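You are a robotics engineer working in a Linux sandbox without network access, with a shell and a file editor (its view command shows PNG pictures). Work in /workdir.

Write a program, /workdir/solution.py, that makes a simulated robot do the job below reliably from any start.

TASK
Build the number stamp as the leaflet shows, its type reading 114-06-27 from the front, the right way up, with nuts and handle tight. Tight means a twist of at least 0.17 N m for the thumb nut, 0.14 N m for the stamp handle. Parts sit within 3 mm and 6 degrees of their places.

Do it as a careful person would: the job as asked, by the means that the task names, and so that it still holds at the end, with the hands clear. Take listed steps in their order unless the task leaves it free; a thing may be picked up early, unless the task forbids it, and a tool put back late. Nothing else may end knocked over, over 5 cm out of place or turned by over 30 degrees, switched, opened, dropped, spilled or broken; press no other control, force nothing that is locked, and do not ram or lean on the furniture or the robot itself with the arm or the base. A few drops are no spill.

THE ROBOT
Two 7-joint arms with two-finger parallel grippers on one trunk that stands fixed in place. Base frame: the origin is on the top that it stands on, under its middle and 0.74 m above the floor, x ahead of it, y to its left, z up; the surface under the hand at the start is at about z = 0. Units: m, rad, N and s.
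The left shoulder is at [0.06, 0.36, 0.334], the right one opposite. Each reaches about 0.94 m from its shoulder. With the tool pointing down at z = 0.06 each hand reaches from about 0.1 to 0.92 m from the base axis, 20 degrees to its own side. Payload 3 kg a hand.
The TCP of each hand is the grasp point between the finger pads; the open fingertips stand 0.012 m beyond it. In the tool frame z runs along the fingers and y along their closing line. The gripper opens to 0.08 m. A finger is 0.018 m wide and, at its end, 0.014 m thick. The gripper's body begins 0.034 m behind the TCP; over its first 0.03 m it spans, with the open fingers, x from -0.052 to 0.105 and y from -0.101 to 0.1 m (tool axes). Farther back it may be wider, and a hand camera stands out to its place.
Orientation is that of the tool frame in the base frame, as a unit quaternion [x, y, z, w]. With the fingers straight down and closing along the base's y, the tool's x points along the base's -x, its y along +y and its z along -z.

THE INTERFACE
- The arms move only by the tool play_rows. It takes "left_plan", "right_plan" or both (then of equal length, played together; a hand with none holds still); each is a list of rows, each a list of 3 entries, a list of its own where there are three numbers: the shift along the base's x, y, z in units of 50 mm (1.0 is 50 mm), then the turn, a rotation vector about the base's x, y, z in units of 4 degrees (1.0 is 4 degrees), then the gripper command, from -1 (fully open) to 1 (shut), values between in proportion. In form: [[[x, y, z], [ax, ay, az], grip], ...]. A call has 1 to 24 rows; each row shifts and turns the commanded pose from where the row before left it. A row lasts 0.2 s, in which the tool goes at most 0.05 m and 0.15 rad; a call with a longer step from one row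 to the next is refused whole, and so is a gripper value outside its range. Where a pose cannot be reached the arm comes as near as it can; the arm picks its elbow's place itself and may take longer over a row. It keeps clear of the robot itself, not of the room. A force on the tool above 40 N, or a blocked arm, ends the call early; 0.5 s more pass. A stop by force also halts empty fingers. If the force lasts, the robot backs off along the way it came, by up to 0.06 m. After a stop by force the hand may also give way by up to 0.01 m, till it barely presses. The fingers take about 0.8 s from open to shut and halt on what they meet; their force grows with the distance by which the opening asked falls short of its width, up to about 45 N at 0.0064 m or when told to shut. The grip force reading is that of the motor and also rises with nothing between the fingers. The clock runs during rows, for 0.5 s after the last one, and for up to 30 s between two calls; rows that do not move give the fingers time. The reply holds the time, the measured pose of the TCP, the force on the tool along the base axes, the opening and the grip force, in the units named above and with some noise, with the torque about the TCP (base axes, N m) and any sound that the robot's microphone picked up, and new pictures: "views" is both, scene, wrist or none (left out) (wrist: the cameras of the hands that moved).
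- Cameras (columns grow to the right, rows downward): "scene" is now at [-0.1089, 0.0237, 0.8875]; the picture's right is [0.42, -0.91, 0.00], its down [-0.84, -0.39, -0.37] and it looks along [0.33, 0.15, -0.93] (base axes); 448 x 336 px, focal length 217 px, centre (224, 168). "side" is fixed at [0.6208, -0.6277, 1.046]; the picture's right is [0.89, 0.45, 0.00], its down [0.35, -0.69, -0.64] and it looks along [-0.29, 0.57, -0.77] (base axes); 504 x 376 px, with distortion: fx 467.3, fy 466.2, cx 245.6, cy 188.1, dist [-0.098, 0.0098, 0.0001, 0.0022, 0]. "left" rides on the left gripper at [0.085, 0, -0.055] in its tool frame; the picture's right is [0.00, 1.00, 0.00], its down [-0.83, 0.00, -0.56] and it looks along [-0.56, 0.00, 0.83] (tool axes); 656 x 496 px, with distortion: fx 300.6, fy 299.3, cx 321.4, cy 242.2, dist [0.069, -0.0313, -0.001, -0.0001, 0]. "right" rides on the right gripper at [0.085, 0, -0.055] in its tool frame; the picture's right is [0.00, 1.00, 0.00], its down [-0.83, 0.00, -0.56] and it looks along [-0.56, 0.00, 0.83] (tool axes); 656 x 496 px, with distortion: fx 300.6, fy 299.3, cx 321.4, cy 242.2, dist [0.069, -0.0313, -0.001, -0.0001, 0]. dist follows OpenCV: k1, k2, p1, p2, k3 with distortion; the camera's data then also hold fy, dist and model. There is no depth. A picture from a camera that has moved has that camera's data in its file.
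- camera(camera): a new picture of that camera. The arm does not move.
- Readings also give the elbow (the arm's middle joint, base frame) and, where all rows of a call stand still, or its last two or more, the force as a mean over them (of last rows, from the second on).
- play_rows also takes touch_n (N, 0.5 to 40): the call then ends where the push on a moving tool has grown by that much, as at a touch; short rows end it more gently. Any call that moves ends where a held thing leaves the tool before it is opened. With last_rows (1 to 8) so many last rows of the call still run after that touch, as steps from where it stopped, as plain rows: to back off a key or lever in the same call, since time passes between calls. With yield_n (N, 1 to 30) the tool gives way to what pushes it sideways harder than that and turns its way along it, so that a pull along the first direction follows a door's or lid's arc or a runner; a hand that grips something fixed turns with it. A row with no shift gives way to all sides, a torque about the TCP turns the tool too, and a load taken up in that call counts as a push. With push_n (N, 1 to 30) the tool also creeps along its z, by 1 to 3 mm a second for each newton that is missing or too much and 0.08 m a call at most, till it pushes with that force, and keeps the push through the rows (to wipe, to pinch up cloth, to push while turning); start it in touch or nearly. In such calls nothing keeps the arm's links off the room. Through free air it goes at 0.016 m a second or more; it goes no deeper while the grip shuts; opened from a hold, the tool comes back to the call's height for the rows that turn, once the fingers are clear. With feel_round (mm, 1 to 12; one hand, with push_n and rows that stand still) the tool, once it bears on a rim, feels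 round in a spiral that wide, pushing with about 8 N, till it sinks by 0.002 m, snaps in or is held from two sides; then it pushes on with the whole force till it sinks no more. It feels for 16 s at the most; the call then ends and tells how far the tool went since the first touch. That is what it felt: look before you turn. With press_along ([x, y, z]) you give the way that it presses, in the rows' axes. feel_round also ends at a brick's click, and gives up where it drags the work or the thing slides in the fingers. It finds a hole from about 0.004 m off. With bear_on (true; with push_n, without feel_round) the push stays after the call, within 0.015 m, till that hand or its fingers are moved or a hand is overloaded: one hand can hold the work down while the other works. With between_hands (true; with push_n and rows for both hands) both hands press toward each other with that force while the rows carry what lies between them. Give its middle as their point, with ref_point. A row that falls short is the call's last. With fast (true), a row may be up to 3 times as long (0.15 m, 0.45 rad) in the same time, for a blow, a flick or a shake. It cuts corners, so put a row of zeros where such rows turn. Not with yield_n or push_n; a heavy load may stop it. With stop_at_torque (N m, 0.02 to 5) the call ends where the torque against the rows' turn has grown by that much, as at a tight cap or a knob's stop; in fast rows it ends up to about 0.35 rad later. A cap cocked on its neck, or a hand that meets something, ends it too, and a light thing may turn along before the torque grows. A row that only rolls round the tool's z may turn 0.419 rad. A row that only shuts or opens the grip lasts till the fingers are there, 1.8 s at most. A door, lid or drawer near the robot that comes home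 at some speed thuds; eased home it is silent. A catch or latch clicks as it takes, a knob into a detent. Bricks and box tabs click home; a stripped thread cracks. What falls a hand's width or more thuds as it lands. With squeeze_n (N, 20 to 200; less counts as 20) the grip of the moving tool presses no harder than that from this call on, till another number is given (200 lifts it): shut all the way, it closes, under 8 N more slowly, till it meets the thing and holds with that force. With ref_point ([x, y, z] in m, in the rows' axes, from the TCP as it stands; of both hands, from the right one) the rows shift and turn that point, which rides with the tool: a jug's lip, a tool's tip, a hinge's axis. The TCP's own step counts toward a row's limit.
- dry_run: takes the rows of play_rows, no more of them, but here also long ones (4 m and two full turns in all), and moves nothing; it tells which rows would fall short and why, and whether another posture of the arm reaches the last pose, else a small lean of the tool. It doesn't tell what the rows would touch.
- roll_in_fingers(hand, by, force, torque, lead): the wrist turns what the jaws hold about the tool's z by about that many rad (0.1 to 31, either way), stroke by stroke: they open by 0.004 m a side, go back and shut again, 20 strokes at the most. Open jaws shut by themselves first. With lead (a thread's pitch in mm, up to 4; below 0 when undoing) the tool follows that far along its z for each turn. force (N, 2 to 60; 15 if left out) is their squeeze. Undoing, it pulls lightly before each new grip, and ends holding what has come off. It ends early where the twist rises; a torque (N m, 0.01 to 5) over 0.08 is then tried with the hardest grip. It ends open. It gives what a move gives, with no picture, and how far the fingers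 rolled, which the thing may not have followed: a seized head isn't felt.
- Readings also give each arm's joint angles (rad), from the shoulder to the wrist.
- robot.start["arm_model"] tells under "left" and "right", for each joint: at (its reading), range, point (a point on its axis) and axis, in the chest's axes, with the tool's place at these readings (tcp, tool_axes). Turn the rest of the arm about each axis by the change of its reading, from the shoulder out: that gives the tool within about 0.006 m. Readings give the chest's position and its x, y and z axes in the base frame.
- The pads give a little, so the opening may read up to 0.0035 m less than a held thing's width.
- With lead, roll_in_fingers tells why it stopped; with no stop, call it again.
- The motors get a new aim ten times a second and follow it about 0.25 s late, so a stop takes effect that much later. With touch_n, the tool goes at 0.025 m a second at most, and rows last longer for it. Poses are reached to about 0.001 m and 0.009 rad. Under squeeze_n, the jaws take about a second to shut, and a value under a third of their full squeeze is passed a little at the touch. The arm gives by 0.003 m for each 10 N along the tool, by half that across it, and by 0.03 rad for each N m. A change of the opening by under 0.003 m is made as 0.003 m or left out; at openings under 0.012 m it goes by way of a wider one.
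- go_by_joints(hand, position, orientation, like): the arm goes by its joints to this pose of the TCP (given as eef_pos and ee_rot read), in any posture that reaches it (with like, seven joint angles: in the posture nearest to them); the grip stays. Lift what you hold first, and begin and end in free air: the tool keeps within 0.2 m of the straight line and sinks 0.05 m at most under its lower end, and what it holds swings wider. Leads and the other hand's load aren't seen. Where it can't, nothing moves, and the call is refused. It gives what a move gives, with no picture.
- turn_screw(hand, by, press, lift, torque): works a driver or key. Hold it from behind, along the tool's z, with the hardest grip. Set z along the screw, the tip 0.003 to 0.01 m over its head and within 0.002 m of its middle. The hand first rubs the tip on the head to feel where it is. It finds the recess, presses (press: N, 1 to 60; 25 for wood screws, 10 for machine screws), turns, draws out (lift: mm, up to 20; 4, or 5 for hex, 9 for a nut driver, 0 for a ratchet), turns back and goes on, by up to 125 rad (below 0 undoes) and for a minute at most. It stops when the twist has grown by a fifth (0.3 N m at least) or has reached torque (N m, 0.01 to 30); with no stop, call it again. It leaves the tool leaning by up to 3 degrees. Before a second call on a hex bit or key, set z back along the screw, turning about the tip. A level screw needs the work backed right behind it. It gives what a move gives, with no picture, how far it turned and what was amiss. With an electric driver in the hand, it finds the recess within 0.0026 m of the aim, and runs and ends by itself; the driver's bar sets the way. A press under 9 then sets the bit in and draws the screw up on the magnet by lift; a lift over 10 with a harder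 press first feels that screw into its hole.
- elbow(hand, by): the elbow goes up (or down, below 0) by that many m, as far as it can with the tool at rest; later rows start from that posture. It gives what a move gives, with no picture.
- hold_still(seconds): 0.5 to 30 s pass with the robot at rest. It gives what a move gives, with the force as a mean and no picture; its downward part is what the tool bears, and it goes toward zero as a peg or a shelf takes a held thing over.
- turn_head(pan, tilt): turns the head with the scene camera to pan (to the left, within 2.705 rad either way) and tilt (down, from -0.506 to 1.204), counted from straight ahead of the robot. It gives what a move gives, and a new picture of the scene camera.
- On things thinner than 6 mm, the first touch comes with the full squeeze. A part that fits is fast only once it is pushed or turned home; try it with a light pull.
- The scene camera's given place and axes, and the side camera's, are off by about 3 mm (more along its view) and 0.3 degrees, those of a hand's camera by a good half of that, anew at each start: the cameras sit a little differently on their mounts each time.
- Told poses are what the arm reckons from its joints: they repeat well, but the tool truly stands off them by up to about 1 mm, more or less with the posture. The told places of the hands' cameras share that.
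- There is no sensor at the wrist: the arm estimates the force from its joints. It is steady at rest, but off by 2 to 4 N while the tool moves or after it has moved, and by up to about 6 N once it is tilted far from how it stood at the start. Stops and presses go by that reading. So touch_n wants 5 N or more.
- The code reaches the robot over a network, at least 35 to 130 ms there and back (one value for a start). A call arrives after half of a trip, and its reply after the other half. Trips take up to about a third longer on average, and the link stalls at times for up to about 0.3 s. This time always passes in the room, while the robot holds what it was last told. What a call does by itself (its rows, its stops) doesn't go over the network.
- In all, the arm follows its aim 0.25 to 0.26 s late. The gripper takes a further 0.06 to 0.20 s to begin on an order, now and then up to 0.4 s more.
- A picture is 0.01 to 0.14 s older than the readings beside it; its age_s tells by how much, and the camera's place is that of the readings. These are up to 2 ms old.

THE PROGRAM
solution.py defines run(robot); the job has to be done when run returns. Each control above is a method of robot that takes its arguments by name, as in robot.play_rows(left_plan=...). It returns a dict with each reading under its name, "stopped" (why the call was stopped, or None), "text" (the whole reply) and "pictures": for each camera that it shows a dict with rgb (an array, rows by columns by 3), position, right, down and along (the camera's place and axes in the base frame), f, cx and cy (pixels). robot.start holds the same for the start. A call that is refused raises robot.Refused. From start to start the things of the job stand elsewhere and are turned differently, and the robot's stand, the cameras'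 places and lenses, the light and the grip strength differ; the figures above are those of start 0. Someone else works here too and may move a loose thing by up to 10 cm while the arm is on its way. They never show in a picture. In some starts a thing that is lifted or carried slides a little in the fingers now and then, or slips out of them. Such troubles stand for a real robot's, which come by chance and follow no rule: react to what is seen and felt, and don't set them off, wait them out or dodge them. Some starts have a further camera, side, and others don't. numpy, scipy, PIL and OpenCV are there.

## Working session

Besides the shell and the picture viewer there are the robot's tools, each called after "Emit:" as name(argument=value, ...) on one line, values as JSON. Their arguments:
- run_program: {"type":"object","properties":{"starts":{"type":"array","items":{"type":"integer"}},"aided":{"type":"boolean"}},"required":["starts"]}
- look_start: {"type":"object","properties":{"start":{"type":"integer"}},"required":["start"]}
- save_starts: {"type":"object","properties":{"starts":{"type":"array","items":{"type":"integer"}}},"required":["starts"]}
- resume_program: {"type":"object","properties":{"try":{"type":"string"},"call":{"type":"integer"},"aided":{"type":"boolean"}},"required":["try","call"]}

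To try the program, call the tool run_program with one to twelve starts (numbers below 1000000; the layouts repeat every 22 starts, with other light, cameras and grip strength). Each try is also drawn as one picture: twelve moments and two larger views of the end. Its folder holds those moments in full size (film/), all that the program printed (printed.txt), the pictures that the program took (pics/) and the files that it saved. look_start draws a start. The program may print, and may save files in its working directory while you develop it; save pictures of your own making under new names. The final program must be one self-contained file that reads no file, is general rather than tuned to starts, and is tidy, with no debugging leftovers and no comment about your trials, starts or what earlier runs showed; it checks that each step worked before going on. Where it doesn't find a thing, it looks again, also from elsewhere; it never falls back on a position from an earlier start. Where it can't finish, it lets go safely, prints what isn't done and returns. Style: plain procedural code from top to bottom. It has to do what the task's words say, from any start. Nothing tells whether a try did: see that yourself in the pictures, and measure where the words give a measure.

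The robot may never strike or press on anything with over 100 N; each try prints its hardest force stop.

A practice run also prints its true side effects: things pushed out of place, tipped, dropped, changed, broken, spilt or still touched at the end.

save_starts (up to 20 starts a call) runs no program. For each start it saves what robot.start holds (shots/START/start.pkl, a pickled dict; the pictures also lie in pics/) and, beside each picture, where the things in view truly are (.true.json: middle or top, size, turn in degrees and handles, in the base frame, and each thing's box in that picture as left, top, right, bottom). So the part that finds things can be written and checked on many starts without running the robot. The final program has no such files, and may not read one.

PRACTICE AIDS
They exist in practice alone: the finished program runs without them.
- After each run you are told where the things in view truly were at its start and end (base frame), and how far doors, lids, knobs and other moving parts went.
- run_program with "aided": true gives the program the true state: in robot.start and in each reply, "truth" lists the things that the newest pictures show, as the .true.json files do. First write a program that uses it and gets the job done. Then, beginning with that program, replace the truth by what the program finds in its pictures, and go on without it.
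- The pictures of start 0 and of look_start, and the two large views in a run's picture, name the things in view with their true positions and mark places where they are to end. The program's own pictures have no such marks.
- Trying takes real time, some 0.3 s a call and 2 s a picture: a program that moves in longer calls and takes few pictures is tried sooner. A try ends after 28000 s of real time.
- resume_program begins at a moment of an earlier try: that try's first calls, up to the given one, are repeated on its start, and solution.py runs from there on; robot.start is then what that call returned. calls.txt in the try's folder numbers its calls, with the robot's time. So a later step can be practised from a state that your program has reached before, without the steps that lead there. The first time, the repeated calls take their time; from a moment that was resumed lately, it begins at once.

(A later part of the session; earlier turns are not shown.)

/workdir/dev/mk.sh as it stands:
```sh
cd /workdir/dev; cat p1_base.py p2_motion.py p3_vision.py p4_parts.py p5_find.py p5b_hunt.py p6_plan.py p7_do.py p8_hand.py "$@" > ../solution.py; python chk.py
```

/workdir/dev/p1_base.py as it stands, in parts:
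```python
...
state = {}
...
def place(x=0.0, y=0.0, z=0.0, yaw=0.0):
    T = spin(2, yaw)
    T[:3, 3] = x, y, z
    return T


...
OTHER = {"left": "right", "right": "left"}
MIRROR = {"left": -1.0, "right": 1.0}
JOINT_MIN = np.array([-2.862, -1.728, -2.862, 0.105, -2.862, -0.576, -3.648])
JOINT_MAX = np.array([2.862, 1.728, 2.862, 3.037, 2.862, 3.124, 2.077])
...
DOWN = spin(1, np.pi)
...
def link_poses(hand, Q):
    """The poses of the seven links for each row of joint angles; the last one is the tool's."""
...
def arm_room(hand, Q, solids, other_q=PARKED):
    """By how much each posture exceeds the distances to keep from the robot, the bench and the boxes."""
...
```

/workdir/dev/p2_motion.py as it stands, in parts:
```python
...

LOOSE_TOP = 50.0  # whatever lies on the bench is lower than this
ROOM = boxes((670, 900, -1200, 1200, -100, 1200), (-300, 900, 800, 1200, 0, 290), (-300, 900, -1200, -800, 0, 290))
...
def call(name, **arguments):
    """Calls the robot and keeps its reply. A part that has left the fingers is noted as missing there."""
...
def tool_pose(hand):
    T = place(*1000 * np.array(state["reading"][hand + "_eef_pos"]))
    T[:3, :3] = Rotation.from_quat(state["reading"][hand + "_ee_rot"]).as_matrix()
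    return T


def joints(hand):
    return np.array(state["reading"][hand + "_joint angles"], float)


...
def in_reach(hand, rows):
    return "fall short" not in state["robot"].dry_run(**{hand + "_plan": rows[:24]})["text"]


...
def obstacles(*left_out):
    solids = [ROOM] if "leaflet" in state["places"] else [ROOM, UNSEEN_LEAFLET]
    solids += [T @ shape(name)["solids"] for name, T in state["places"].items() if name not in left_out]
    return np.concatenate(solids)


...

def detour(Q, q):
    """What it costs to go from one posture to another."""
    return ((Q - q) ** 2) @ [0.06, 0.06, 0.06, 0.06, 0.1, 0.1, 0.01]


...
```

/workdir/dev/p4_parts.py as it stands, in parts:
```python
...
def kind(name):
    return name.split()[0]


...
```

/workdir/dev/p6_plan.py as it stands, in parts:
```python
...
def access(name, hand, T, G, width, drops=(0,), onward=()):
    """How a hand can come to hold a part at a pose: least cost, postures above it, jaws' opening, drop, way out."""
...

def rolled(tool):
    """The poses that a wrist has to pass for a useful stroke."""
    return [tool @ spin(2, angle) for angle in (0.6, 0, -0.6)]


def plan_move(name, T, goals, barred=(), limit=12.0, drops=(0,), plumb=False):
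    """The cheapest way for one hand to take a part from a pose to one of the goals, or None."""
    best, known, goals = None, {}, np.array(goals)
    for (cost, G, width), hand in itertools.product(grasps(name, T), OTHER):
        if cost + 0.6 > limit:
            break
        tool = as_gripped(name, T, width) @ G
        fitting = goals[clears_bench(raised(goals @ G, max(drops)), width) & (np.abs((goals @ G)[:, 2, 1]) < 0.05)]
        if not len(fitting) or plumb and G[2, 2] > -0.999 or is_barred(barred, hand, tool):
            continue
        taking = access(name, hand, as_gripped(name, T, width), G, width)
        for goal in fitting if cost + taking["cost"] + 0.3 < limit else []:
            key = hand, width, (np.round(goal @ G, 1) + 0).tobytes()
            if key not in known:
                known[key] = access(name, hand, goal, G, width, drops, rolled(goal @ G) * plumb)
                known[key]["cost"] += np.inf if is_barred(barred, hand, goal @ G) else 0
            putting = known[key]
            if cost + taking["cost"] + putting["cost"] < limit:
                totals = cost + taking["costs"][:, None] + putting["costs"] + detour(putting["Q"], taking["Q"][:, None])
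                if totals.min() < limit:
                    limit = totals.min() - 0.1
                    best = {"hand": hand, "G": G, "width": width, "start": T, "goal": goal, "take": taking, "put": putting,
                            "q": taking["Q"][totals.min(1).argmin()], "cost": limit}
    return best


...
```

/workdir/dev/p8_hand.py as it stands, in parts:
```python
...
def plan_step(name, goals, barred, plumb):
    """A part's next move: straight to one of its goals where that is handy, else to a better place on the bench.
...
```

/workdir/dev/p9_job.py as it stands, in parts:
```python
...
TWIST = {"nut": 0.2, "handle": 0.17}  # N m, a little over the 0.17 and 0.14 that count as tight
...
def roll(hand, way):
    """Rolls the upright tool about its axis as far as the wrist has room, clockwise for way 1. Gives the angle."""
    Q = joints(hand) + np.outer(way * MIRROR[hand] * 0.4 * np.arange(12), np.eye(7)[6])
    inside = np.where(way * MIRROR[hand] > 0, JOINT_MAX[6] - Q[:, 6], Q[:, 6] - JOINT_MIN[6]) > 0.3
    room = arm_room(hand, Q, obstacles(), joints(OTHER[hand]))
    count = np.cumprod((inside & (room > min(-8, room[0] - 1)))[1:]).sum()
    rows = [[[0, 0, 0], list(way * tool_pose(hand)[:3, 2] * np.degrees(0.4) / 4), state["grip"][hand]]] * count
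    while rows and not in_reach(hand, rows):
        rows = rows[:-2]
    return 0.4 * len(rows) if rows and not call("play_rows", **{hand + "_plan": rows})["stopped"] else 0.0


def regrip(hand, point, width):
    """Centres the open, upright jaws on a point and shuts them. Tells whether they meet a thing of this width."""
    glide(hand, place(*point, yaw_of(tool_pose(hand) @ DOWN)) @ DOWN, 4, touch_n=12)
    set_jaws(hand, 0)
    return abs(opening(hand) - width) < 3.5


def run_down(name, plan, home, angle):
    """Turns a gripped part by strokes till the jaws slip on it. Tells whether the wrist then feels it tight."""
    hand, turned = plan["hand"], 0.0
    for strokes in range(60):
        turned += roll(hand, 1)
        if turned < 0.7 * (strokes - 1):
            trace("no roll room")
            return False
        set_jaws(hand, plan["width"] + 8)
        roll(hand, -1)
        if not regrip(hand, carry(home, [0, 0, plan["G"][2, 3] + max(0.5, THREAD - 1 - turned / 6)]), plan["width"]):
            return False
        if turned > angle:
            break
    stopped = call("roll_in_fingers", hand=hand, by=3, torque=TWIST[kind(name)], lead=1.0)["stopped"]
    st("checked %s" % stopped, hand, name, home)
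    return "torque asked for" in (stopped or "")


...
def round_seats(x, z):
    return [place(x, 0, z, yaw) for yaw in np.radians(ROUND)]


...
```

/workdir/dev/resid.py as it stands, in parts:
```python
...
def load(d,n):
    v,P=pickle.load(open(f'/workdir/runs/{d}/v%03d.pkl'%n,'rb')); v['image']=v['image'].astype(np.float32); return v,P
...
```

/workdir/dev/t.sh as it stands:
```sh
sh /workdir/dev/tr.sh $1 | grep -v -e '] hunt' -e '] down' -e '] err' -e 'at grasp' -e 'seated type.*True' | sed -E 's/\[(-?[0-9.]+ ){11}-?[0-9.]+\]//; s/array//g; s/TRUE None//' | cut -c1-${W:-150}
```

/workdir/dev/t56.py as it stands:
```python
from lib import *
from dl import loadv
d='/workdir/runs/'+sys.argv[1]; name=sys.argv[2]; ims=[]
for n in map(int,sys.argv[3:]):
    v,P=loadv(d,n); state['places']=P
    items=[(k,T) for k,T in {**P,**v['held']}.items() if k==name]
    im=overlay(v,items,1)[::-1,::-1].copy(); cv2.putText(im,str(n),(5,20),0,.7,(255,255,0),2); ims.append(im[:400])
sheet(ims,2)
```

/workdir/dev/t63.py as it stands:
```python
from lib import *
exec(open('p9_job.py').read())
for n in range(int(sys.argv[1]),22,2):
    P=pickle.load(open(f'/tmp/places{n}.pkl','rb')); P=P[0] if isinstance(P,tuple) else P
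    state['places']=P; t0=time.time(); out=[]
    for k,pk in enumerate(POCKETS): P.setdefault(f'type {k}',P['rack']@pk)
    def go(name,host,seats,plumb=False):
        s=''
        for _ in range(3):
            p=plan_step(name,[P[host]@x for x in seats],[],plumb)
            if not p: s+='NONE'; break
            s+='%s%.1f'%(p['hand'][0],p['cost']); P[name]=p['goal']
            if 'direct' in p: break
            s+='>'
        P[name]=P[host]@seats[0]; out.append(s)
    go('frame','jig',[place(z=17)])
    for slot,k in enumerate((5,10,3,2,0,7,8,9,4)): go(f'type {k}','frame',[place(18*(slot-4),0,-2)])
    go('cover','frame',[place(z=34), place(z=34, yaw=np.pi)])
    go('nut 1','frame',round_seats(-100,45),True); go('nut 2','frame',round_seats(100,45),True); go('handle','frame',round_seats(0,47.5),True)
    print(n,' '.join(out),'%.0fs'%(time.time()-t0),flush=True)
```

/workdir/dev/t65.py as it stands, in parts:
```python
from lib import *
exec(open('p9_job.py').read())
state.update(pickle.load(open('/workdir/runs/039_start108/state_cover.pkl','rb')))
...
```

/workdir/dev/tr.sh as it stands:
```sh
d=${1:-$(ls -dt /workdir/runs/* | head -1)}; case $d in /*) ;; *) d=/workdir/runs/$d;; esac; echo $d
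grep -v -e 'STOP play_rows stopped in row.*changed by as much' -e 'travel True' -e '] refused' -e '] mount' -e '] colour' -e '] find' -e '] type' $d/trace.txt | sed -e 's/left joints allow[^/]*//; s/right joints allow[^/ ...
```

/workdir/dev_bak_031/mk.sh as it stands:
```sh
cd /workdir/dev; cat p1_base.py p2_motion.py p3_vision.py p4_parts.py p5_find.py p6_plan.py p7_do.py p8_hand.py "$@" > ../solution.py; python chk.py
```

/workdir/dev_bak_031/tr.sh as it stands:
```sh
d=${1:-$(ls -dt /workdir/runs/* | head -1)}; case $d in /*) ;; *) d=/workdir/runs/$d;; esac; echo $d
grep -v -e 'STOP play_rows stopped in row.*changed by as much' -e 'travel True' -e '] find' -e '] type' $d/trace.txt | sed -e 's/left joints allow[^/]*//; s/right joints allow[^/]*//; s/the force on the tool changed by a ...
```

```bash
cd /workdir/dev && for r in 108 114 116 117; do W=110 sh t.sh 043_start$r | grep -v -e "===== .*direct" -e CHECKPOINT -e contact -e "twist at" -e "seated.*True"; done
```

```text
/workdir/runs/043_start108
[65 76] seated frame False [-0.4 0.28 2.98] [1.78 0.03 0.12] 0.91
[80 108] inspect frame [26, 27, 28, 29] 2.02 0.84 [237.55 100.91 43.15] 1.77 0 
[381 440] ===== nut 1 None relay 0->0 left 0.83  39 39 [293.35 -3.34 0.]
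[527 652] checked None [0.9 1. 13.5] lean 0.3 Fz -0.2 Mz 0.02 op 35.7 g 0.0 | []
[530 654] screwed nut 1 False 0.05 0.94 True
[554 690] checked None [1.7 0.7 16.8] lean 0.2 Fz -1.2 Mz -0.02 op 35.0 g 0.0 | []
[557 692] screwed nut 1 False 1.64 0.81 True
[605 770] screwed nut 1 True 0.2 0.89 True
[605 770] ===== nut 2 None relay 0->0 left 1.28  33 39 [291.35 69.17 0.]
[745 951] screwed nut 2 True -0.28 0.9 True
[872 1112] screwed handle True 1.45 0.86 True
[872 1112] RESULT None
/workdir/runs/043_start114
[54 76] ===== frame None drag left 3.89  48 48 [84.61 -202.65 0.]
[65 121] ===== frame None drag right 3.98  48 48 [84.61 -202.65 0.]
[144 242] slid? 0.64 0.76 [0.17 -0.01 -1.45] 0.24
[239 335] ===== type 0 0 relay 0->0 right 1.41  36 36 [183.61 242.14 5.]
[539 734] checked None [0.3 -0.7 13.8] lean 0.3 Fz 0.3 Mz 0.08 op 35.1 g 0.0 | []
[542 736] screwed nut 1 False 0.84 0.82 True
[576 788] screwed nut 1 True 0.62 0.89 True
[694 958] checked None [1.2 0.3 14.5] lean 1.0 Fz 0.6 Mz 0.35 op 35.1 g 0.0 | []
[697 961] screwed nut 2 False -0.3 0.82 True
[721 1029] checked None [0.2 -0.3 16.1] lean 0.4 Fz 0.3 Mz 0.12 op 35.3 g 0.1 | []
[724 1031] screwed nut 2 False 0.99 0.88 True
[755 1081] checked None [-0.1 0. 16.1] lean 1.3 Fz 0.9 Mz 0.09 op 35.1 g 0.1 | []
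[758 1083] screwed nut 2 False 0.25 0.85 True
[785 1141] screwed nut 2 True 0.88 0.82 True
[909 1316] screwed handle True 0.86 0.9 True
[909 1316] RESULT None
/workdir/runs/043_start116
[74 93] probe -1 0 0
[77 97] probe 1 0 0
[743 650] screwed nut 1 True -0.35 0.87 True
[868 814] screwed nut 2 True 0.7 0.87 True
[986 971] screwed handle True 0.69 0.86 True
[986 971] RESULT None
/workdir/runs/043_start117
[76 100] probe -1 0 0
[79 103] probe 1 0 0
[189 218] ===== type 0 0 relay 0->0 right 1.6  36 36 [119.26 204.28 5.]
[204 238] slid? 0.39 0.61 [-6.2 0.11 2.49] 10.75
[337 390] ===== type 4 7 relay 0->0 right 0.99  36 36 [173.66 216.75 5.]
[527 643] checked None [0.5 0.3 15.7] lean 0.3 Fz -0.1 Mz -0.02 op 34.5 g 0.0 | []
[530 645] screwed nut 1 False 0.21 0.85 True
[557 690] screwed nut 1 True 0.68 0.89 True
[557 690] ===== nut 2 None relay 0->0 left 1.17  39 39 [279.34 -252.41 0.]
[693 908] screwed nut 2 True 0.2 0.85 True
[810 1069] screwed handle True 0.17 0.8 True
[810 1069] RESULT None
```

```bash
cd /workdir/dev && cat > t66.py <<'EOF'
from lib import *
def jac(hand,q):
    L=link_poses(hand,q)[0]; ax=np.array([L[k,:3,1] if k%2 else MIRROR[hand]*L[k,:3,2] for k in range(7)])
    pts=L[:,:3,3]; return np.vstack([np.cross(ax,L[6,:3,3]-pts).T/1000,ax.T]),L[6]
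def sim(hand,q,angle,n=40):
    q=np.array(q,float); out=[q]
    for _ in range(n):
        J,T=jac(hand,q); q=q+np.linalg.pinv(J)@np.r_[0,0,0,T[:3,2]*angle/n]; out.append(q)
    return np.array(out)
if __name__=='__main__':
    print(sim('right',[0.8,0.58,0.44,2.04,-0.43,0.61,-3.03],4.4)[-1],'true [1.66 0.57 -0.39 2.05 0.38 0.59 0.83]')
    print(sim('right',[1.66,0.57,-0.39,2.05,0.38,0.59,0.83],-4.0)[-1],'true [0.87 0.57 0.38 2.05 -0.38 0.59 -2.66]')
    print(sim('right',[-0.62,0.27,1.52,2.72,2.54,-0.49,-0.12],-3.2,32)[::4])
EOF
python t66.py; ls ../runs/043_start115/film; python t56.py 043_start115 handle 138 139 140 141
```

```text
[ 1.64  0.56 -0.39  2.05  0.36  0.59  0.84] true [1.66 0.57 -0.39 2.05 0.38 0.59 0.83]
[ 0.89  0.56  0.37  2.05 -0.35  0.58 -2.68] true [0.87 0.57 0.38 2.05 -0.38 0.59 -2.66]
[[-0.62  0.27  1.52  2.72  2.54 -0.49 -0.12]
 [-0.65  0.35  1.59  2.75  2.39 -0.53 -0.34]
 [-0.67  0.45  1.63  2.78  2.24 -0.59 -0.58]
 [-0.67  0.56  1.65  2.8   2.11 -0.67 -0.85]
 [-0.67  0.67  1.66  2.83  2.01 -0.75 -1.15]
 [-0.66  0.76  1.65  2.84  1.93 -0.83 -1.48]
 [-0.66  0.85  1.64  2.85  1.87 -0.9  -1.84]
 [-0.65  0.92  1.64  2.86  1.83 -0.97 -2.21]
 [-0.65  0.98  1.63  2.86  1.8  -1.02 -2.59]]
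00_0s.png
01_57s.png
02_94s.png
03_160s.png
04_276s.png
05_425s.png
06_594s.png
07_827s.png
08_1020s.png
09_1255s.png
10_1467s.png
11_1776s.png
```

View /tmp/m.png

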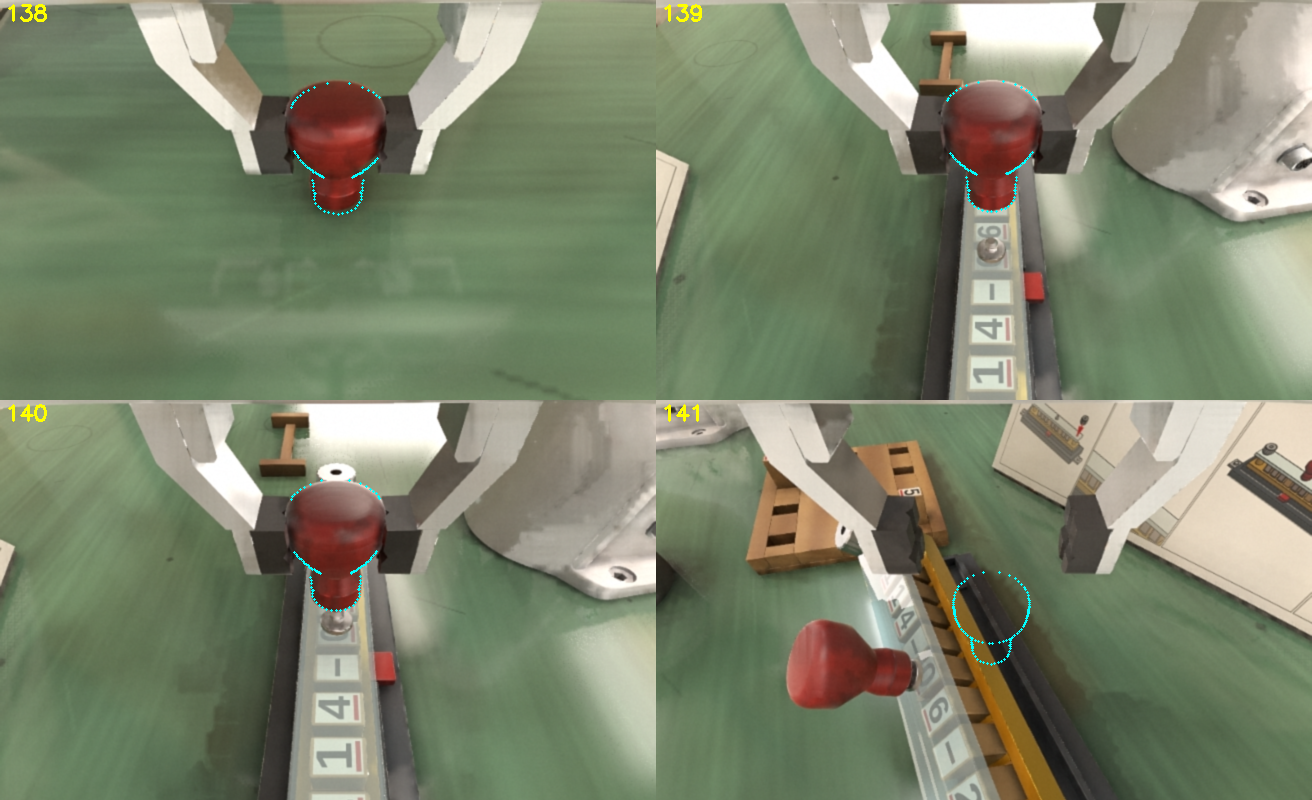

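```bash
cd /workdir/dev && python - <<'EOF'
s=open('p2_motion.py').read()
s=s.replace('''def detour(Q, q):''','''def stroke_rows(hand, Q, way, solids):
    """From each posture, by how many rows the tool can roll about its axis while all joints share the motion."""
    path = [np.atleast_2d(Q)]
    for _ in range(12):
        links = link_poses(hand, path[-1])
        axes = np.where(np.arange(7)[:, None] % 2, links[..., :3, 1], MIRROR[hand] * links[..., :3, 2])
        motions = np.concatenate([axes, np.cross(axes, links[:, 6:, :3, 3] - links[..., :3, 3]) / 1000], 2)
        path.append(path[-1] + way * ROLL_STEP * (links[:, 6:, :3, 2] @ np.linalg.pinv(motions)[:, :3])[:, 0])
    path = np.array(path)
    spare = np.minimum(path - JOINT_MIN, JOINT_MAX - path)
    room = arm_room(hand, path.reshape(-1, 7), solids).reshape(len(path), -1)
    free = (spare > np.minimum([0.17] * 6 + [0.3], spare[0] - 0.002)).all(2) & (room > np.minimum(-8, room[0] - 1))
    return np.cumprod(free[1:], 0).sum(0)


def detour(Q, q):''')
s=s.replace('''LOOSE_TOP = 50.0''','''ROLL_STEP = 0.4  # how far the tool rolls about its axis in a row
LOOSE_TOP = 50.0''')
open('p2_motion.py','w').write(s)

s=open('p9_job.py').read()
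a=s.index('    Q = joints(hand) + np.outer(way'); b=s.index('def regrip')
s=s[:a]+'''    row = [[0, 0, 0], list(way * tool_pose(hand)[:3, 2] * np.degrees(ROLL_STEP) / 4), state["grip"][hand]]
    rows = [row] * stroke_rows(hand, joints(hand), way, obstacles())[0]
    while rows and not in_reach(hand, rows):
        rows = rows[:-2]
    return ROLL_STEP * len(rows) if rows and not call("play_rows", **{hand + "_plan": rows})["stopped"] else 0.0


'''+s[b:]
s=s.replace('by=3, torque=TWIST[kind(name)], lead=1.0)','by=3, force=60, torque=TWIST[kind(name)], lead=1.0)')
open('p9_job.py','w').write(s)

s=open('p6_plan.py').read()
a=s.index('def rolled(tool)'); b=s.index('def plan_move')
s=s[:a]+'''def for_screwing(hand, way):
    """A way to a seat, kept to the postures that leave the wrist room for long strokes."""
    if way["cost"] < np.inf:
        best = np.argsort(way["costs"])[:24:2]
        rows = sum(stroke_rows(hand, way["Q"][best], turn, obstacles()) for turn in (1, -1))
        costs = way["costs"][best] + np.where(rows >= 6, np.maximum(12 - rows, 0) / 5, np.inf)
        way = {**way, "Q": way["Q"][best], "costs": costs, "cost": costs.min()}
    return way


'''+s[b:]
s=s.replace('''                known[key] = access(name, hand, goal, G, width, drops, rolled(goal @ G) * plumb)
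''','''                way = access(name, hand, goal, G, width, drops)
                known[key] = for_screwing(hand, way) if plumb else way
''')
open('p6_plan.py','w').write(s)
EOF
cat > t67.py <<'EOF'
from lib import *
exec(open('p9_job.py').read())
state.update(pickle.load(open('/workdir/runs/043_start115/state_nuts.pkl','rb')))
P=state['places']; S=obstacles()
for q in ([0.8,0.58,0.44,2.04,-0.43,0.61,-3.03],[-0.62,0.27,1.52,2.72,2.54,-0.49,-0.12]): print([stroke_rows('right',q,w,S) for w in (1,-1)])
t0=time.time(); p=plan_step('handle',[P['frame']@x for x in round_seats(0,47.5)],[],True); print(p['hand'],p['cost'],'direct' in p,time.time()-t0)
for y in range(-300,301,100):
    for hand in OTHER:
        best=[]
        for yaw in np.radians(range(0,360,40)):
            state['places']={'leaflet':P['leaflet']}
            way=for_screwing(hand,access('nut 1',hand,place(245,y,62,yaw),place(z=14.5)@DOWN,23))
            if way['cost']<np.inf:
                q=way['Q'][way['costs'].argmin()]; best.append((round(way['cost'],2),sum(stroke_rows(hand,q,w,obstacles())[0] for w in (1,-1)),q))
        print(y,hand,len(best),best and min(best,key=lambda b:b[0]))
EOF
python t67.py
```

```text
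[array([11]), array([0])]
[array([1]), array([0])]
right 0.7775833421125233 False 4.999239683151245
-300 left 3 (np.float64(1.65), np.int64(6), array([ 1.23,  0.7 ,  0.08,  1.65, -0.07,  0.8 , -1.45]))
-300 right 0 []
-200 left 9 (np.float64(0.23), np.int64(13), array([ 1.26,  0.46, -0.01,  2.07,  0.  ,  0.61,  1.25]))
-200 right 0 []
-100 left 9 (np.float64(0.14), np.int64(13), array([ 1.22,  0.26, -0.03,  2.41,  0.02,  0.47,  1.18]))
-100 right 8 (np.float64(0.8), np.int64(12), array([ 0.95, -0.13, -0.  ,  2.98, -0.  ,  0.29, -0.44]))
0 left 9 (np.float64(0.15), np.int64(12), array([ 1.09,  0.07,  0.01,  2.71, -0.  ,  0.36, -0.3 ]))
0 right 9 (np.float64(0.15), np.int64(12), array([ 1.09,  0.07,  0.01,  2.71, -0.  ,  0.36, -0.3 ]))
100 left 8 (np.float64(0.8), np.int64(12), array([ 0.95, -0.13, -0.  ,  2.98, -0.  ,  0.29, -0.44]))
100 right 9 (np.float64(0.14), np.int64(13), array([ 1.22,  0.26, -0.03,  2.41,  0.02,  0.47,  1.18]))
200 left 0 []
200 right 9 (np.float64(0.29), np.int64(14), array([ 1.11,  0.46,  0.14,  2.07, -0.11,  0.61, -0.77]))
300 left 0 []
300 right 3 (np.float64(2.58), np.int64(8), array([ 0.49,  1.09,  1.06,  1.58, -1.04,  1.12, -1.67]))
```

```bash
cd /workdir/dev && sed -i 's/np.where(rows >= 6, np.maximum(12 - rows, 0) \/ 5, np.inf)/np.where(rows >= 4, np.maximum(12 - rows, 0) \/ 5, np.inf)/' p6_plan.py && export OMP_NUM_THREADS=1 && (python t63.py 0 > /tmp/a.txt & python t63.py 1 > /tmp/b.txt; wait) && sort -n /tmp/a.txt /tmp/b.txt
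```

```text
0 r1.4 l3.1 l3.9 l3.9>r1.5 l4.7>r2.1 l4.5>r2.7 l3.2 l3.4 l3.4 l3.5 r0.6 r3.1 r0.4 r0.5 58s
1 l2.4 l3.1 l4.2 l3.2>r1.6 l4.2>r1.4 l3.6 l3.2 l3.4 l3.5 l3.4 r1.4 r3.5 r1.9>r0.3 r2.6 42s
2 l1.2 l2.9 r1.8 r4.8>r0.8 r5.3>r0.8 l5.1 r3.5 l3.0 l3.0 l3.2 r0.6 r0.5 r0.6 l1.6 24s
3 r6.2>l1.4 r2.1 r0.9 r2.2 r3.4>l0.8 r4.8>l0.8 r1.0 r2.3 r1.4 l3.5 l5.8>l0.9 r0.3 l1.3 r1.2 61s
4 l3.9>l1.1 r0.8 r1.2 r1.1 r1.3 r1.4>l0.7 l1.4 l3.0 l2.7 r3.9 l0.8 r0.8 l0.8 r2.9 51s
5 r2.8 l1.1 l0.9 l2.7>r3.2 r3.6 l3.0 l1.2 l1.7 l1.6 l3.7 r2.5 r1.6 l2.2 r0.8>l0.5 34s
6 l2.2 l3.0 l4.3 l3.5 l3.5 l3.3 l3.2 l3.0 l3.1 l3.3 r1.2 r3.6 r0.4 r0.5 20s
7 r1.2 r0.5 r1.1 r2.6 r1.7 r1.5>l0.7 l1.4 r3.4 l2.8 r1.1>l0.8 l0.7 l0.5 l1.2>l0.4 l1.0 23s
8 l3.9>l1.9 r0.6 r0.9 r0.8 r0.9 r2.1 r0.9 l1.2 l1.1 r1.6 l0.9 r0.7 l0.5 l0.9 56s
9 l1.2 r1.4 r1.4 r1.7 r2.0 l3.3 r1.1 l1.4 l2.0 l1.8 l1.6 r0.5 l0.5 r0.7 11s
10 l0.5 r0.9 r1.0 r0.8 r1.4 l3.3>l1.0 r1.0 r1.6 l1.4 r2.3 l0.9 r0.3 l0.7 r0.3 13s
11 l3.0 r1.6 r1.0 r0.8 r1.3 l5.8>l0.8 r1.0 l2.7 r2.2 l3.6>l1.0 l0.7 r0.4 l0.6 l0.9 19s
12 l1.6 r1.8 r1.5 r3.0 l3.7 l3.5 r1.2 l1.6 l1.6 l2.7 r0.7 r0.6 l0.3 l1.6 11s
13 r1.6 l0.3 l0.7 l0.7 l0.7 l1.3 l0.7 l0.9 l0.8 l1.4 r6.6>l2.3 l0.7 l1.1>l0.5 r2.0 24s
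14 l1.3 l2.4 l3.2 r2.2 r4.0 l4.4>r0.8 r1.3 l2.0 l2.1 l2.8 r0.8 r0.5 l0.4 r0.3 16s
15 r0.8 r0.5 l0.8 r0.8 r1.0 r1.4 l0.9 l0.9>l0.7 l0.8 l1.3 l5.8>l2.5 r0.3 l0.8 r1.7 17s
16 r4.5 r0.7 r0.9 r0.7 r0.8 r2.5 r0.9 r1.5 r1.4 r2.2 r0.5 r0.9 l0.5 l1.5 9s
17 l0.6 r3.8>r0.3 r1.7 r3.6>r0.7 r5.1>r0.7 l5.5>l0.7 r1.8 l2.6 l2.6 l4.5 l3.2>l0.5 r0.4 l0.6 r0.8 39s
18 l1.2 r2.6 r1.5 r4.5>r0.8 r4.7>r0.8 l3.6 r2.8 l1.9 l2.7 l2.7 l1.4 r0.5 l0.3 l2.3 21s
19 l1.4 r3.1 r1.1 r3.2>r0.7 r3.9>r0.7 l5.1>l0.8 r1.4 r2.4 r1.7 l3.5 l1.0 r0.4 l0.4 r0.4 24s
20 l1.4 r1.4 l3.3 r1.0 r1.4 l4.6 r1.2 l1.8 l1.8 l2.8 r0.6 l1.3>r0.5 l0.8>l0.3 r0.4 23s
21 l2.4 l3.1 r1.2 r3.7>r0.9 r4.4>r0.9 l5.3 r3.1 r1.9 r1.8 l3.5 l2.0 r2.1 l0.3 l0.9 32s
```

```bash
cd /workdir/dev && sh mk.sh p9_job.py dbg.py && cat > s.sh <<'EOF'
for r in "$@"; do W=${W:-110} sh /workdir/dev/t.sh $r | grep -v -e "===== .*direct" -e CHECKPOINT -e contact -e "twist at" -e "seated.*True" -e "relay 0->0" -e "screwed.* True [-0-9]"; done
EOF
```

```text
(no output)
```

Emit:
run_program(starts=[115,116,118,119,120,121])

```text
start 115: the program ran to its end; ended at 1246 s after 1221 calls; force stops 0; side effects: none; picture: runs/044_start115/film.png
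truly, at the start (base frame, m): stamp frame middle [0.185, -0.592, 0.023], turned -96.0 degrees; number type middle [0.204, 0.084, 0.023], turned -97.0 degrees; number type middle [0.254, 0.031, 0.023], turned -97.0 degrees; dash type middle [0.266, 0.123, 0.023], turned -97.0 degrees; number type middle [0.154, 0.136, 0.023], turned -97.0 degrees; number type middle [0.193, -0.008, 0.023], turned -97.0 degrees; dash type middle [0.143, 0.045, 0.023], turned -97.0 degrees; number type middle [0.26, 0.077, 0.023], turned -97.0 degrees; number type middle [0.21, 0.129, 0.023], turned -97.0 degrees; stamp cover middle [0.298, -0.512, 0.02], turned -89.0 degrees; thumb nut middle [0.331, -0.296, 0.008], turned 95.0 degrees; thumb nut middle [0.384, -0.399, 0.008], turned -116.0 degrees; stamp handle middle [0.439, -0.517, 0.018], turned -73.0 degrees; cover rest middle [0.298, -0.512, 0.006], turned -89.0 degrees; stamp leaflet middle [0.519, -0.095, 0.133], turned -71.0 degrees; spare type middle [0.249, -0.014, 0.023], turned -97.0 degrees
truly, at the end (base frame, m): stamp frame middle [0.238, -0.201, 0.04], turned -90.0 degrees; number type middle [0.245, -0.129, 0.033], turned -89.0 degrees; number type middle [0.245, -0.147, 0.033], turned -89.0 degrees; number type middle [0.245, -0.165, 0.033], turned -89.0 degrees; dash type middle [0.245, -0.236, 0.033], turned -89.0 degrees; number type middle [0.245, -0.2, 0.033], turned -89.0 degrees; number type middle [0.245, -0.219, 0.033], turned -89.0 degrees; dash type middle [0.245, -0.183, 0.033], turned -88.0 degrees; number type middle [0.245, -0.254, 0.033], turned -89.0 degrees; number type middle [0.246, -0.272, 0.033], turned -89.0 degrees; stamp cover middle [0.245, -0.201, 0.058], turned -90.0 degrees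; thumb nut middle [0.246, -0.301, 0.064], turned -65.0 degrees; thumb nut middle [0.244, -0.101, 0.064], turned 44.0 degrees; stamp handle middle [0.245, -0.201, 0.078], turned 21.0 degrees
The stamp is built and reads 114-06-27.

start 116: the program ran to its end; ended at 959 s after 985 calls; force stops 0; side effects: none; picture: runs/044_start116/film.png
truly, at the start (base frame, m): stamp frame middle [0.154, -0.107, 0.023], turned -61.0 degrees; number type middle [0.315, 0.518, 0.023], turned -72.0 degrees; number type middle [0.382, 0.491, 0.023], turned -72.0 degrees; number type middle [0.289, 0.413, 0.023], turned -72.0 degrees; dash type middle [0.354, 0.578, 0.023], turned -72.0 degrees; number type middle [0.248, 0.545, 0.023], turned -72.0 degrees; number type middle [0.343, 0.43, 0.023], turned -72.0 degrees; dash type middle [0.276, 0.457, 0.023], turned -72.0 degrees; number type middle [0.368, 0.535, 0.023], turned -72.0 degrees; number type middle [0.301, 0.561, 0.023], turned -72.0 degrees; stamp cover middle [0.397, 0.098, 0.008], turned 122.0 degrees; thumb nut middle [0.377, 0.067, 0.008], turned -98.0 degrees; thumb nut middle [0.362, -0.128, 0.008], turned 99.0 degrees; stamp handle middle [0.43, -0.211, 0.018], turned 140.0 degrees; spare type middle [0.329, 0.474, 0.023], turned -72.0 degrees; spare type middle [0.396, 0.447, 0.023], turned -72.0 degrees
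truly, at the end (base frame, m): stamp frame middle [0.238, 0.2, 0.04], turned -90.0 degrees; number type middle [0.244, 0.272, 0.033], turned -90.0 degrees; number type middle [0.244, 0.254, 0.033], turned -90.0 degrees; number type middle [0.245, 0.236, 0.033], turned -90.0 degrees; dash type middle [0.245, 0.164, 0.033], turned -90.0 degrees; number type middle [0.245, 0.2, 0.033], turned -89.0 degrees; number type middle [0.245, 0.182, 0.033], turned -89.0 degrees; dash type middle [0.245, 0.218, 0.033], turned -89.0 degrees; number type middle [0.246, 0.146, 0.033], turned -90.0 degrees; number type middle [0.246, 0.128, 0.033], turned -90.0 degrees; stamp cover middle [0.245, 0.2, 0.058], turned -90.0 degrees; thumb nut middle [0.246, 0.1, 0.064], turned 56.0 degrees; thumb nut middle [0.245, 0.3, 0.064], turned 125.0 degrees; stamp handle middle [0.245, 0.2, 0.078], turned 174.0 degrees
The stamp is built and reads 114-06-27.

start 118: the program ran to its end; ended at 2091 s after 1507 calls; force stops 5, the hardest at 40 N; side effects: none; picture: runs/044_start118/film.png
truly, at the start (base frame, m): stamp frame middle [0.113, -0.236, 0.023], turned 171.0 degrees; number type middle [0.338, 0.257, 0.023], turned -99.0 degrees; number type middle [0.386, 0.203, 0.023], turned -99.0 degrees; number type middle [0.268, 0.174, 0.023], turned -99.0 degrees; dash type middle [0.4, 0.294, 0.023], turned -99.0 degrees; number type middle [0.289, 0.311, 0.023], turned -99.0 degrees; number type middle [0.324, 0.166, 0.023], turned -99.0 degrees; dash type middle [0.275, 0.22, 0.023], turned -99.0 degrees; number type middle [0.393, 0.249, 0.023], turned -99.0 degrees; number type middle [0.345, 0.303, 0.023], turned -99.0 degrees; stamp cover middle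 [0.286, -0.305, 0.02], turned -88.0 degrees; thumb nut middle [0.403, -0.215, 0.008], turned -87.0 degrees; thumb nut middle [0.323, -0.135, 0.008], turned -114.0 degrees; stamp handle middle [0.355, -0.342, 0.018], turned 95.0 degrees; stamp leaflet middle [0.566, -0.018, 0.133], turned -98.0 degrees; spare type middle [0.379, 0.158, 0.023], turned -99.0 degrees
truly, at the end (base frame, m): stamp frame middle [0.238, 0.0, 0.04], turned -90.0 degrees; number type middle [0.244, 0.072, 0.033], turned -90.0 degrees; number type middle [0.245, 0.054, 0.033], turned -90.0 degrees; number type middle [0.245, 0.036, 0.033], turned -89.0 degrees; dash type middle [0.245, -0.036, 0.033], turned -90.0 degrees; number type middle [0.245, 0.0, 0.033], turned -90.0 degrees; number type middle [0.245, -0.018, 0.033], turned -91.0 degrees; dash type middle [0.245, 0.018, 0.033], turned -90.0 degrees; number type middle [0.245, -0.054, 0.033], turned -90.0 degrees; number type middle [0.245, -0.072, 0.033], turned -90.0 degrees; stamp cover middle [0.245, 0.0, 0.058], turned -90.0 degrees; thumb nut middle [0.245, -0.1, 0.064], turned 28.0 degrees; thumb nut middle [0.244, 0.1, 0.064], turned -26.0 degrees; stamp handle middle [0.245, 0.0, 0.078], turned -154.0 degrees
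The stamp is built and reads 114-06-27.

start 119: the program ran to its end; ended at 876 s after 701 calls; force stops 0; side effects: none; picture: runs/044_start119/film.png
truly, at the start (base frame, m): stamp frame middle [0.214, -0.198, 0.023], turned -85.0 degrees; number type middle [0.359, 0.384, 0.023], turned -93.0 degrees; number type middle [0.413, 0.335, 0.023], turned -93.0 degrees; number type middle [0.298, 0.296, 0.023], turned -93.0 degrees; dash type middle [0.418, 0.427, 0.023], turned -93.0 degrees; number type middle [0.306, 0.433, 0.023], turned -93.0 degrees; number type middle [0.354, 0.293, 0.023], turned -93.0 degrees; dash type middle [0.301, 0.341, 0.023], turned -93.0 degrees; number type middle [0.415, 0.381, 0.023], turned -93.0 degrees; number type middle [0.362, 0.43, 0.023], turned -93.0 degrees; stamp cover middle [0.14, -0.162, 0.008], turned -85.0 degrees; thumb nut middle [0.38, -0.021, 0.008], turned -94.0 degrees; thumb nut middle [0.374, -0.177, 0.008], turned -102.0 degrees; stamp handle middle [0.408, -0.314, 0.018], turned 101.0 degrees; stamp leaflet middle [0.578, 0.077, 0.133], turned -94.0 degrees; spare type middle [0.303, 0.387, 0.023], turned -93.0 degrees
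truly, at the end (base frame, m): stamp frame middle [0.238, 0.099, 0.04], turned -90.0 degrees; number type middle [0.244, 0.171, 0.033], turned -90.0 degrees; number type middle [0.244, 0.153, 0.033], turned -90.0 degrees; number type middle [0.245, 0.135, 0.033], turned -90.0 degrees; dash type middle [0.245, 0.063, 0.033], turned -90.0 degrees; number type middle [0.245, 0.099, 0.033], turned -89.0 degrees; number type middle [0.245, 0.081, 0.033], turned -90.0 degrees; dash type middle [0.245, 0.117, 0.033], turned -89.0 degrees; number type middle [0.245, 0.045, 0.033], turned -90.0 degrees; number type middle [0.246, 0.027, 0.033], turned -89.0 degrees; stamp cover middle [0.245, 0.099, 0.058], turned 90.0 degrees; thumb nut middle [0.245, 0.199, 0.064], turned 92.0 degrees; thumb nut middle [0.246, -0.001, 0.064], turned 8.0 degrees; stamp handle middle [0.245, 0.099, 0.078], turned 113.0 degrees
The stamp is built and reads 114-06-27.

start 120: the program ran to its end; ended at 929 s after 755 calls; force stops 0; side effects: none; picture: runs/044_start120/film.png
truly, at the start (base frame, m): stamp frame middle [0.328, -0.046, 0.023], turned -72.0 degrees; number type middle [0.313, 0.285, 0.023], turned -80.0 degrees; number type middle [0.376, 0.249, 0.023], turned -80.0 degrees; number type middle [0.274, 0.185, 0.023], turned -80.0 degrees; dash type middle [0.361, 0.34, 0.023], turned -80.0 degrees; number type middle [0.25, 0.321, 0.023], turned -80.0 degrees; number type middle [0.329, 0.195, 0.023], turned -80.0 degrees; dash type middle [0.266, 0.231, 0.023], turned -80.0 degrees; number type middle [0.369, 0.295, 0.023], turned -80.0 degrees; number type middle [0.306, 0.331, 0.023], turned -80.0 degrees; stamp cover middle [0.137,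 -0.153, 0.008], turned 97.0 degrees; thumb nut middle [0.428, -0.142, 0.008], turned 8.0 degrees; thumb nut middle [0.391, -0.263, 0.008], turned -125.0 degrees; stamp handle middle [0.469, -0.24, 0.018], turned -78.0 degrees; stamp leaflet middle [0.58, 0.035, 0.133], turned -86.0 degrees; spare type middle [0.384, 0.204, 0.023], turned -80.0 degrees
truly, at the end (base frame, m): stamp frame middle [0.238, 0.0, 0.04], turned -90.0 degrees; number type middle [0.244, 0.072, 0.033], turned -90.0 degrees; number type middle [0.245, 0.054, 0.033], turned -90.0 degrees; number type middle [0.245, 0.036, 0.033], turned -90.0 degrees; dash type middle [0.246, -0.036, 0.033], turned -90.0 degrees; number type middle [0.245, 0.0, 0.033], turned -90.0 degrees; number type middle [0.245, -0.018, 0.033], turned -89.0 degrees; dash type middle [0.245, 0.018, 0.033], turned -90.0 degrees; number type middle [0.246, -0.054, 0.033], turned -89.0 degrees; number type middle [0.246, -0.072, 0.033], turned -90.0 degrees; stamp cover middle [0.245, -0.001, 0.058], turned 90.0 degrees; thumb nut middle [0.244, 0.1, 0.064], turned 175.0 degrees; thumb nut middle [0.246, -0.1, 0.064], turned -18.0 degrees; stamp handle middle [0.245, -0.001, 0.078], turned -86.0 degrees
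The stamp is built and reads 114-06-27.

start 121: the program ran to its end; ended at 983 s after 806 calls; force stops 0; side effects: none; picture: runs/044_start121/film.png
truly, at the start (base frame, m): stamp frame middle [0.184, -0.245, 0.023], turned 96.0 degrees; number type middle [0.263, 0.294, 0.023], turned -74.0 degrees; number type middle [0.329, 0.265, 0.023], turned -74.0 degrees; number type middle [0.235, 0.19, 0.023], turned -74.0 degrees; dash type middle [0.304, 0.353, 0.023], turned -74.0 degrees; number type middle [0.196, 0.322, 0.023], turned -74.0 degrees; number type middle [0.288, 0.205, 0.023], turned -74.0 degrees; dash type middle [0.222, 0.234, 0.023], turned -74.0 degrees; number type middle [0.316, 0.309, 0.023], turned -74.0 degrees; number type middle [0.25, 0.338, 0.023], turned -74.0 degrees; stamp cover middle [0.3, -0.294, 0.02], turned -79.0 degrees; thumb nut middle [0.375, -0.114, 0.008], turned 68.0 degrees; thumb nut middle [0.404, -0.235, 0.008], turned -79.0 degrees; stamp handle middle [0.398, -0.313, 0.018], turned 28.0 degrees; stamp leaflet middle [0.573, -0.047, 0.133], turned -90.0 degrees; spare type middle [0.342, 0.221, 0.023], turned -74.0 degrees
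truly, at the end (base frame, m): stamp frame middle [0.238, 0.0, 0.04], turned -90.0 degrees; number type middle [0.244, 0.072, 0.033], turned -90.0 degrees; number type middle [0.244, 0.054, 0.033], turned -90.0 degrees; number type middle [0.245, 0.036, 0.033], turned -90.0 degrees; dash type middle [0.245, -0.036, 0.033], turned -89.0 degrees; number type middle [0.245, 0.0, 0.033], turned -90.0 degrees; number type middle [0.245, -0.018, 0.033], turned -90.0 degrees; dash type middle [0.245, 0.018, 0.033], turned -90.0 degrees; number type middle [0.245, -0.054, 0.033], turned -90.0 degrees; number type middle [0.245, -0.072, 0.033], turned -90.0 degrees; stamp cover middle [0.246, 0.0, 0.058], turned -90.0 degrees; thumb nut middle [0.244, 0.1, 0.064], turned -129.0 degrees; thumb nut middle [0.246, -0.1, 0.064], turned 24.0 degrees; stamp handle middle [0.246, 0.0, 0.078], turned -59.0 degrees
The stamp is built and reads 114-06-27.
```

```bash
cd /workdir/dev && sh s.sh 044_start115 044_start116 044_start119 044_start120 044_start121; W=140 sh t.sh 044_start118 | grep -v "===== type.*direct" | head -90
```

```text
/workdir/runs/044_start115
[70 89] probe -1 0 0
[74 93] probe 1 0 0
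[692 721] no roll room
[695 724] screwed nut 1 False 0.78 0.92 True
[1211 1239] RESULT None
/workdir/runs/044_start116
[294 339] slid? 0.43 1.0 [0.43 0.21 2.59] 1.1
[333 382] slid? 0.55 0.79 [-0.34 0.04 2.98] 4.2
[970 952] RESULT None
/workdir/runs/044_start119
[83 102] slid? 0.56 0.9 [0.96 0.81 2.52] 0.49
[161 181] slid? 0.4 0.97 [0.38 0.09 2.16] 0.92
[324 364] slid? 0.64 0.85 [-1.36 0.27 1.35] 2.22
[576 709] slid? 0.49 0.85 [-0.58 2.3 0.92] 5.54
[576 709] can't line up
[693 870] RESULT None
/workdir/runs/044_start120
[647 788] slid? 0.67 0.77 [-0.8 -0.04 -0.5] 1.78
[650 790] slid? 0.6 0.75 [-1.56 0.02 0.93] 3.39
[743 922] RESULT None
/workdir/runs/044_start121
[86 120] slid? 0.7 0.89 [-0.71 -0.27 0.04] 1.7
[101 130] probe -1 0 0
[104 133] probe 1 0 0
[141 166] probe -1 0 0
[144 169] probe 1 0 0
[147 172] probe 0 -1 0
[150 176] probe 0 1 0
[153 179] probe -1 -1 0
[156 182] probe -1 1 0
[159 184] probe 1 -1 0
[307 341] probe -1 0 0
[310 344] probe 1 0 0
[347 380] probe -1 0 0
[350 383] probe 1 0 0
[401 446] slid? 0.65 0.78 [-1.87 -0.14 0.06] 2.62
[796 977] RESULT None
/workdir/runs/044_start118
[58 89] inspect cover [21, 22, 23, 24] 0.47 0.4 [197.74 8.73 22.45] 29.02 0 
[70 129] inspect cover [27, 28, 29, 30] 0.49 0.49 [274.92 -1.7 30.26] 26.61 0 
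[78 155] inspect cover [31, 32, 33, 34] 0.4 0.46 [214.03 15.96 17.44] 57.39 0 
[90 185] inspect cover [37, 38, 39, 40] 0.5 0.2 [419.82 206.89 16.41] 55.54 0 
[98 205] inspect cover [41, 42, 43, 44] 0.4 0.52 [276.31 251.64 21.18] 10.79 0 
[113 233] inspect cover [45, 46, 47, 48] 0.42 0.48 [304.35 213.52 13.38] 27.21 0 
[128 268] inspect cover [51, 52, 53, 54] 1.11 0.8 [285.73 -304.24 20.41] 0.0 0 
[135 288] CHECKPOINT survey
[135 288] ===== frame None drag left 3.79  48 48 [130.7 -245.32 0.]
[157 343] ===== frame None direct left 2.73  48 48 [121.09 -218.23 0.06]
[176 365] slid? 0.43 0.65 [0. -0.23 2.02] 2.77
[184 369] slid? 0.38 0.57 [1.85 -0.11 0.35] 1.93
[188 373] probe -1 0 0
[191 377] probe 1 0 0
[194 380] probe 0 -1 0
[197 383] probe 0 1 0
[200 387] probe -1 -1 0
[203 390] probe -1 1 0
[206 393] probe 1 -1 0
[209 397] probe 1 1 0
[212 400] probe -2 0 0
[215 403] probe 2 0 0
[224 410] probe 0 0 0.01
[227 414] probe -1 0 0.01
[230 417] probe 1 0 0.01
[233 421] probe 0 -1 0.01
[235 421] STOP play_rows stopped in row 3 (left hand): the force on the tool passed its limit at 40 N (the readings are from after the stop)
[236 424] probe 0 1 0.01
[239 427] probe -1 -1 0.01
[242 430] probe -1 1 0.01
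[245 434] probe 1 -1 0.01
[248 437] probe 1 1 0.01
[251 440] probe -2 0 0.01
[254 443] probe 2 0 0.01
[257 447] probe -2 -1 0.01
[260 451] probe -2 1 0.01
[263 454] probe 2 -1 0.01
[266 458] probe 2 1 0.01
[269 461] probe 0 -2 0.01
[272 464] probe 0 2 0.01
[274 465] STOP play_rows stopped in row 3 (left hand): the force on the tool passed its limit at 40 N (the readings are from after the stop)
[275 467] probe -1 -2 0.01
[278 470] probe -1 2 0.01
[281 474] probe 1 -2 0.01
[283 475] STOP play_rows stopped in row 4 (left hand): the force on the tool passed its limit at 40 N (the readings are from after the stop)
[284 477] probe 1 2 0.01
[293 484] probe 0 0 -0.01
[296 487] probe -1 0 -0.01
[299 490] probe 1 0 -0.01
[302 493] probe 0 -1 -0.01
[305 497] probe 0 1 -0.01
[308 500] probe -1 -1 -0.01
[311 503] probe -1 1 -0.01
[314 507] probe 1 -1 -0.01
[317 510] probe 1 1 -0.01
[320 514] probe -2 0 -0.01
[322 515] STOP play_rows stopped in row 4 (left hand): the force on the tool passed its limit at 40 N (the readings are from after the stop)
[323 517] probe 2 0 -0.01
[326 520] probe -2 -1 -0.01
[329 524] probe -2 1 -0.01
[332 527] probe 2 -1 -0.01
[334 529] STOP play_rows stopped in row 4 (left hand): the force on the tool passed its limit at 40 N (the readings are from after the stop)
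[335 531] probe 2 1 -0.01
[338 534] probe 0 -2 -0.01
[341 537] probe 0 2 -0.01
[344 541] probe -1 -2 -0.01
[347 544] probe -1 2 -0.01
[350 548] probe 1 -2 -0.01
[353 552] probe 1 2 -0.01
[364 566] ===== frame None drag left 1.49  48 48 [399.94 -19.71 0.]
[385 615] ===== frame None direct left 0.45  48 48 [367.41 16.57 -0.58]
[416 640] probe -1 0 0
[419 643] probe 1 0 0
[422 646] probe 0 -1 0
[425 649] probe 0 1 0
[428 653] probe -1 -1 0
[431 656] probe -1 1 0
[434 659] probe 1 -1 0
[437 662] probe 1 1 0
[440 666] probe -2 0 0
[443 669] probe 2 0 0
[452 675] probe 0 0 0.01
[455 678] probe -1 0 0.01
[458 681] probe 1 0 0.01
[461 684] probe 0 -1 0.01
[464 687] probe 0 1 0.01
[467 690] probe -1 -1 0.01
[470 694] probe -1 1 0.01
[473 697] probe 1 -1 0.01
```

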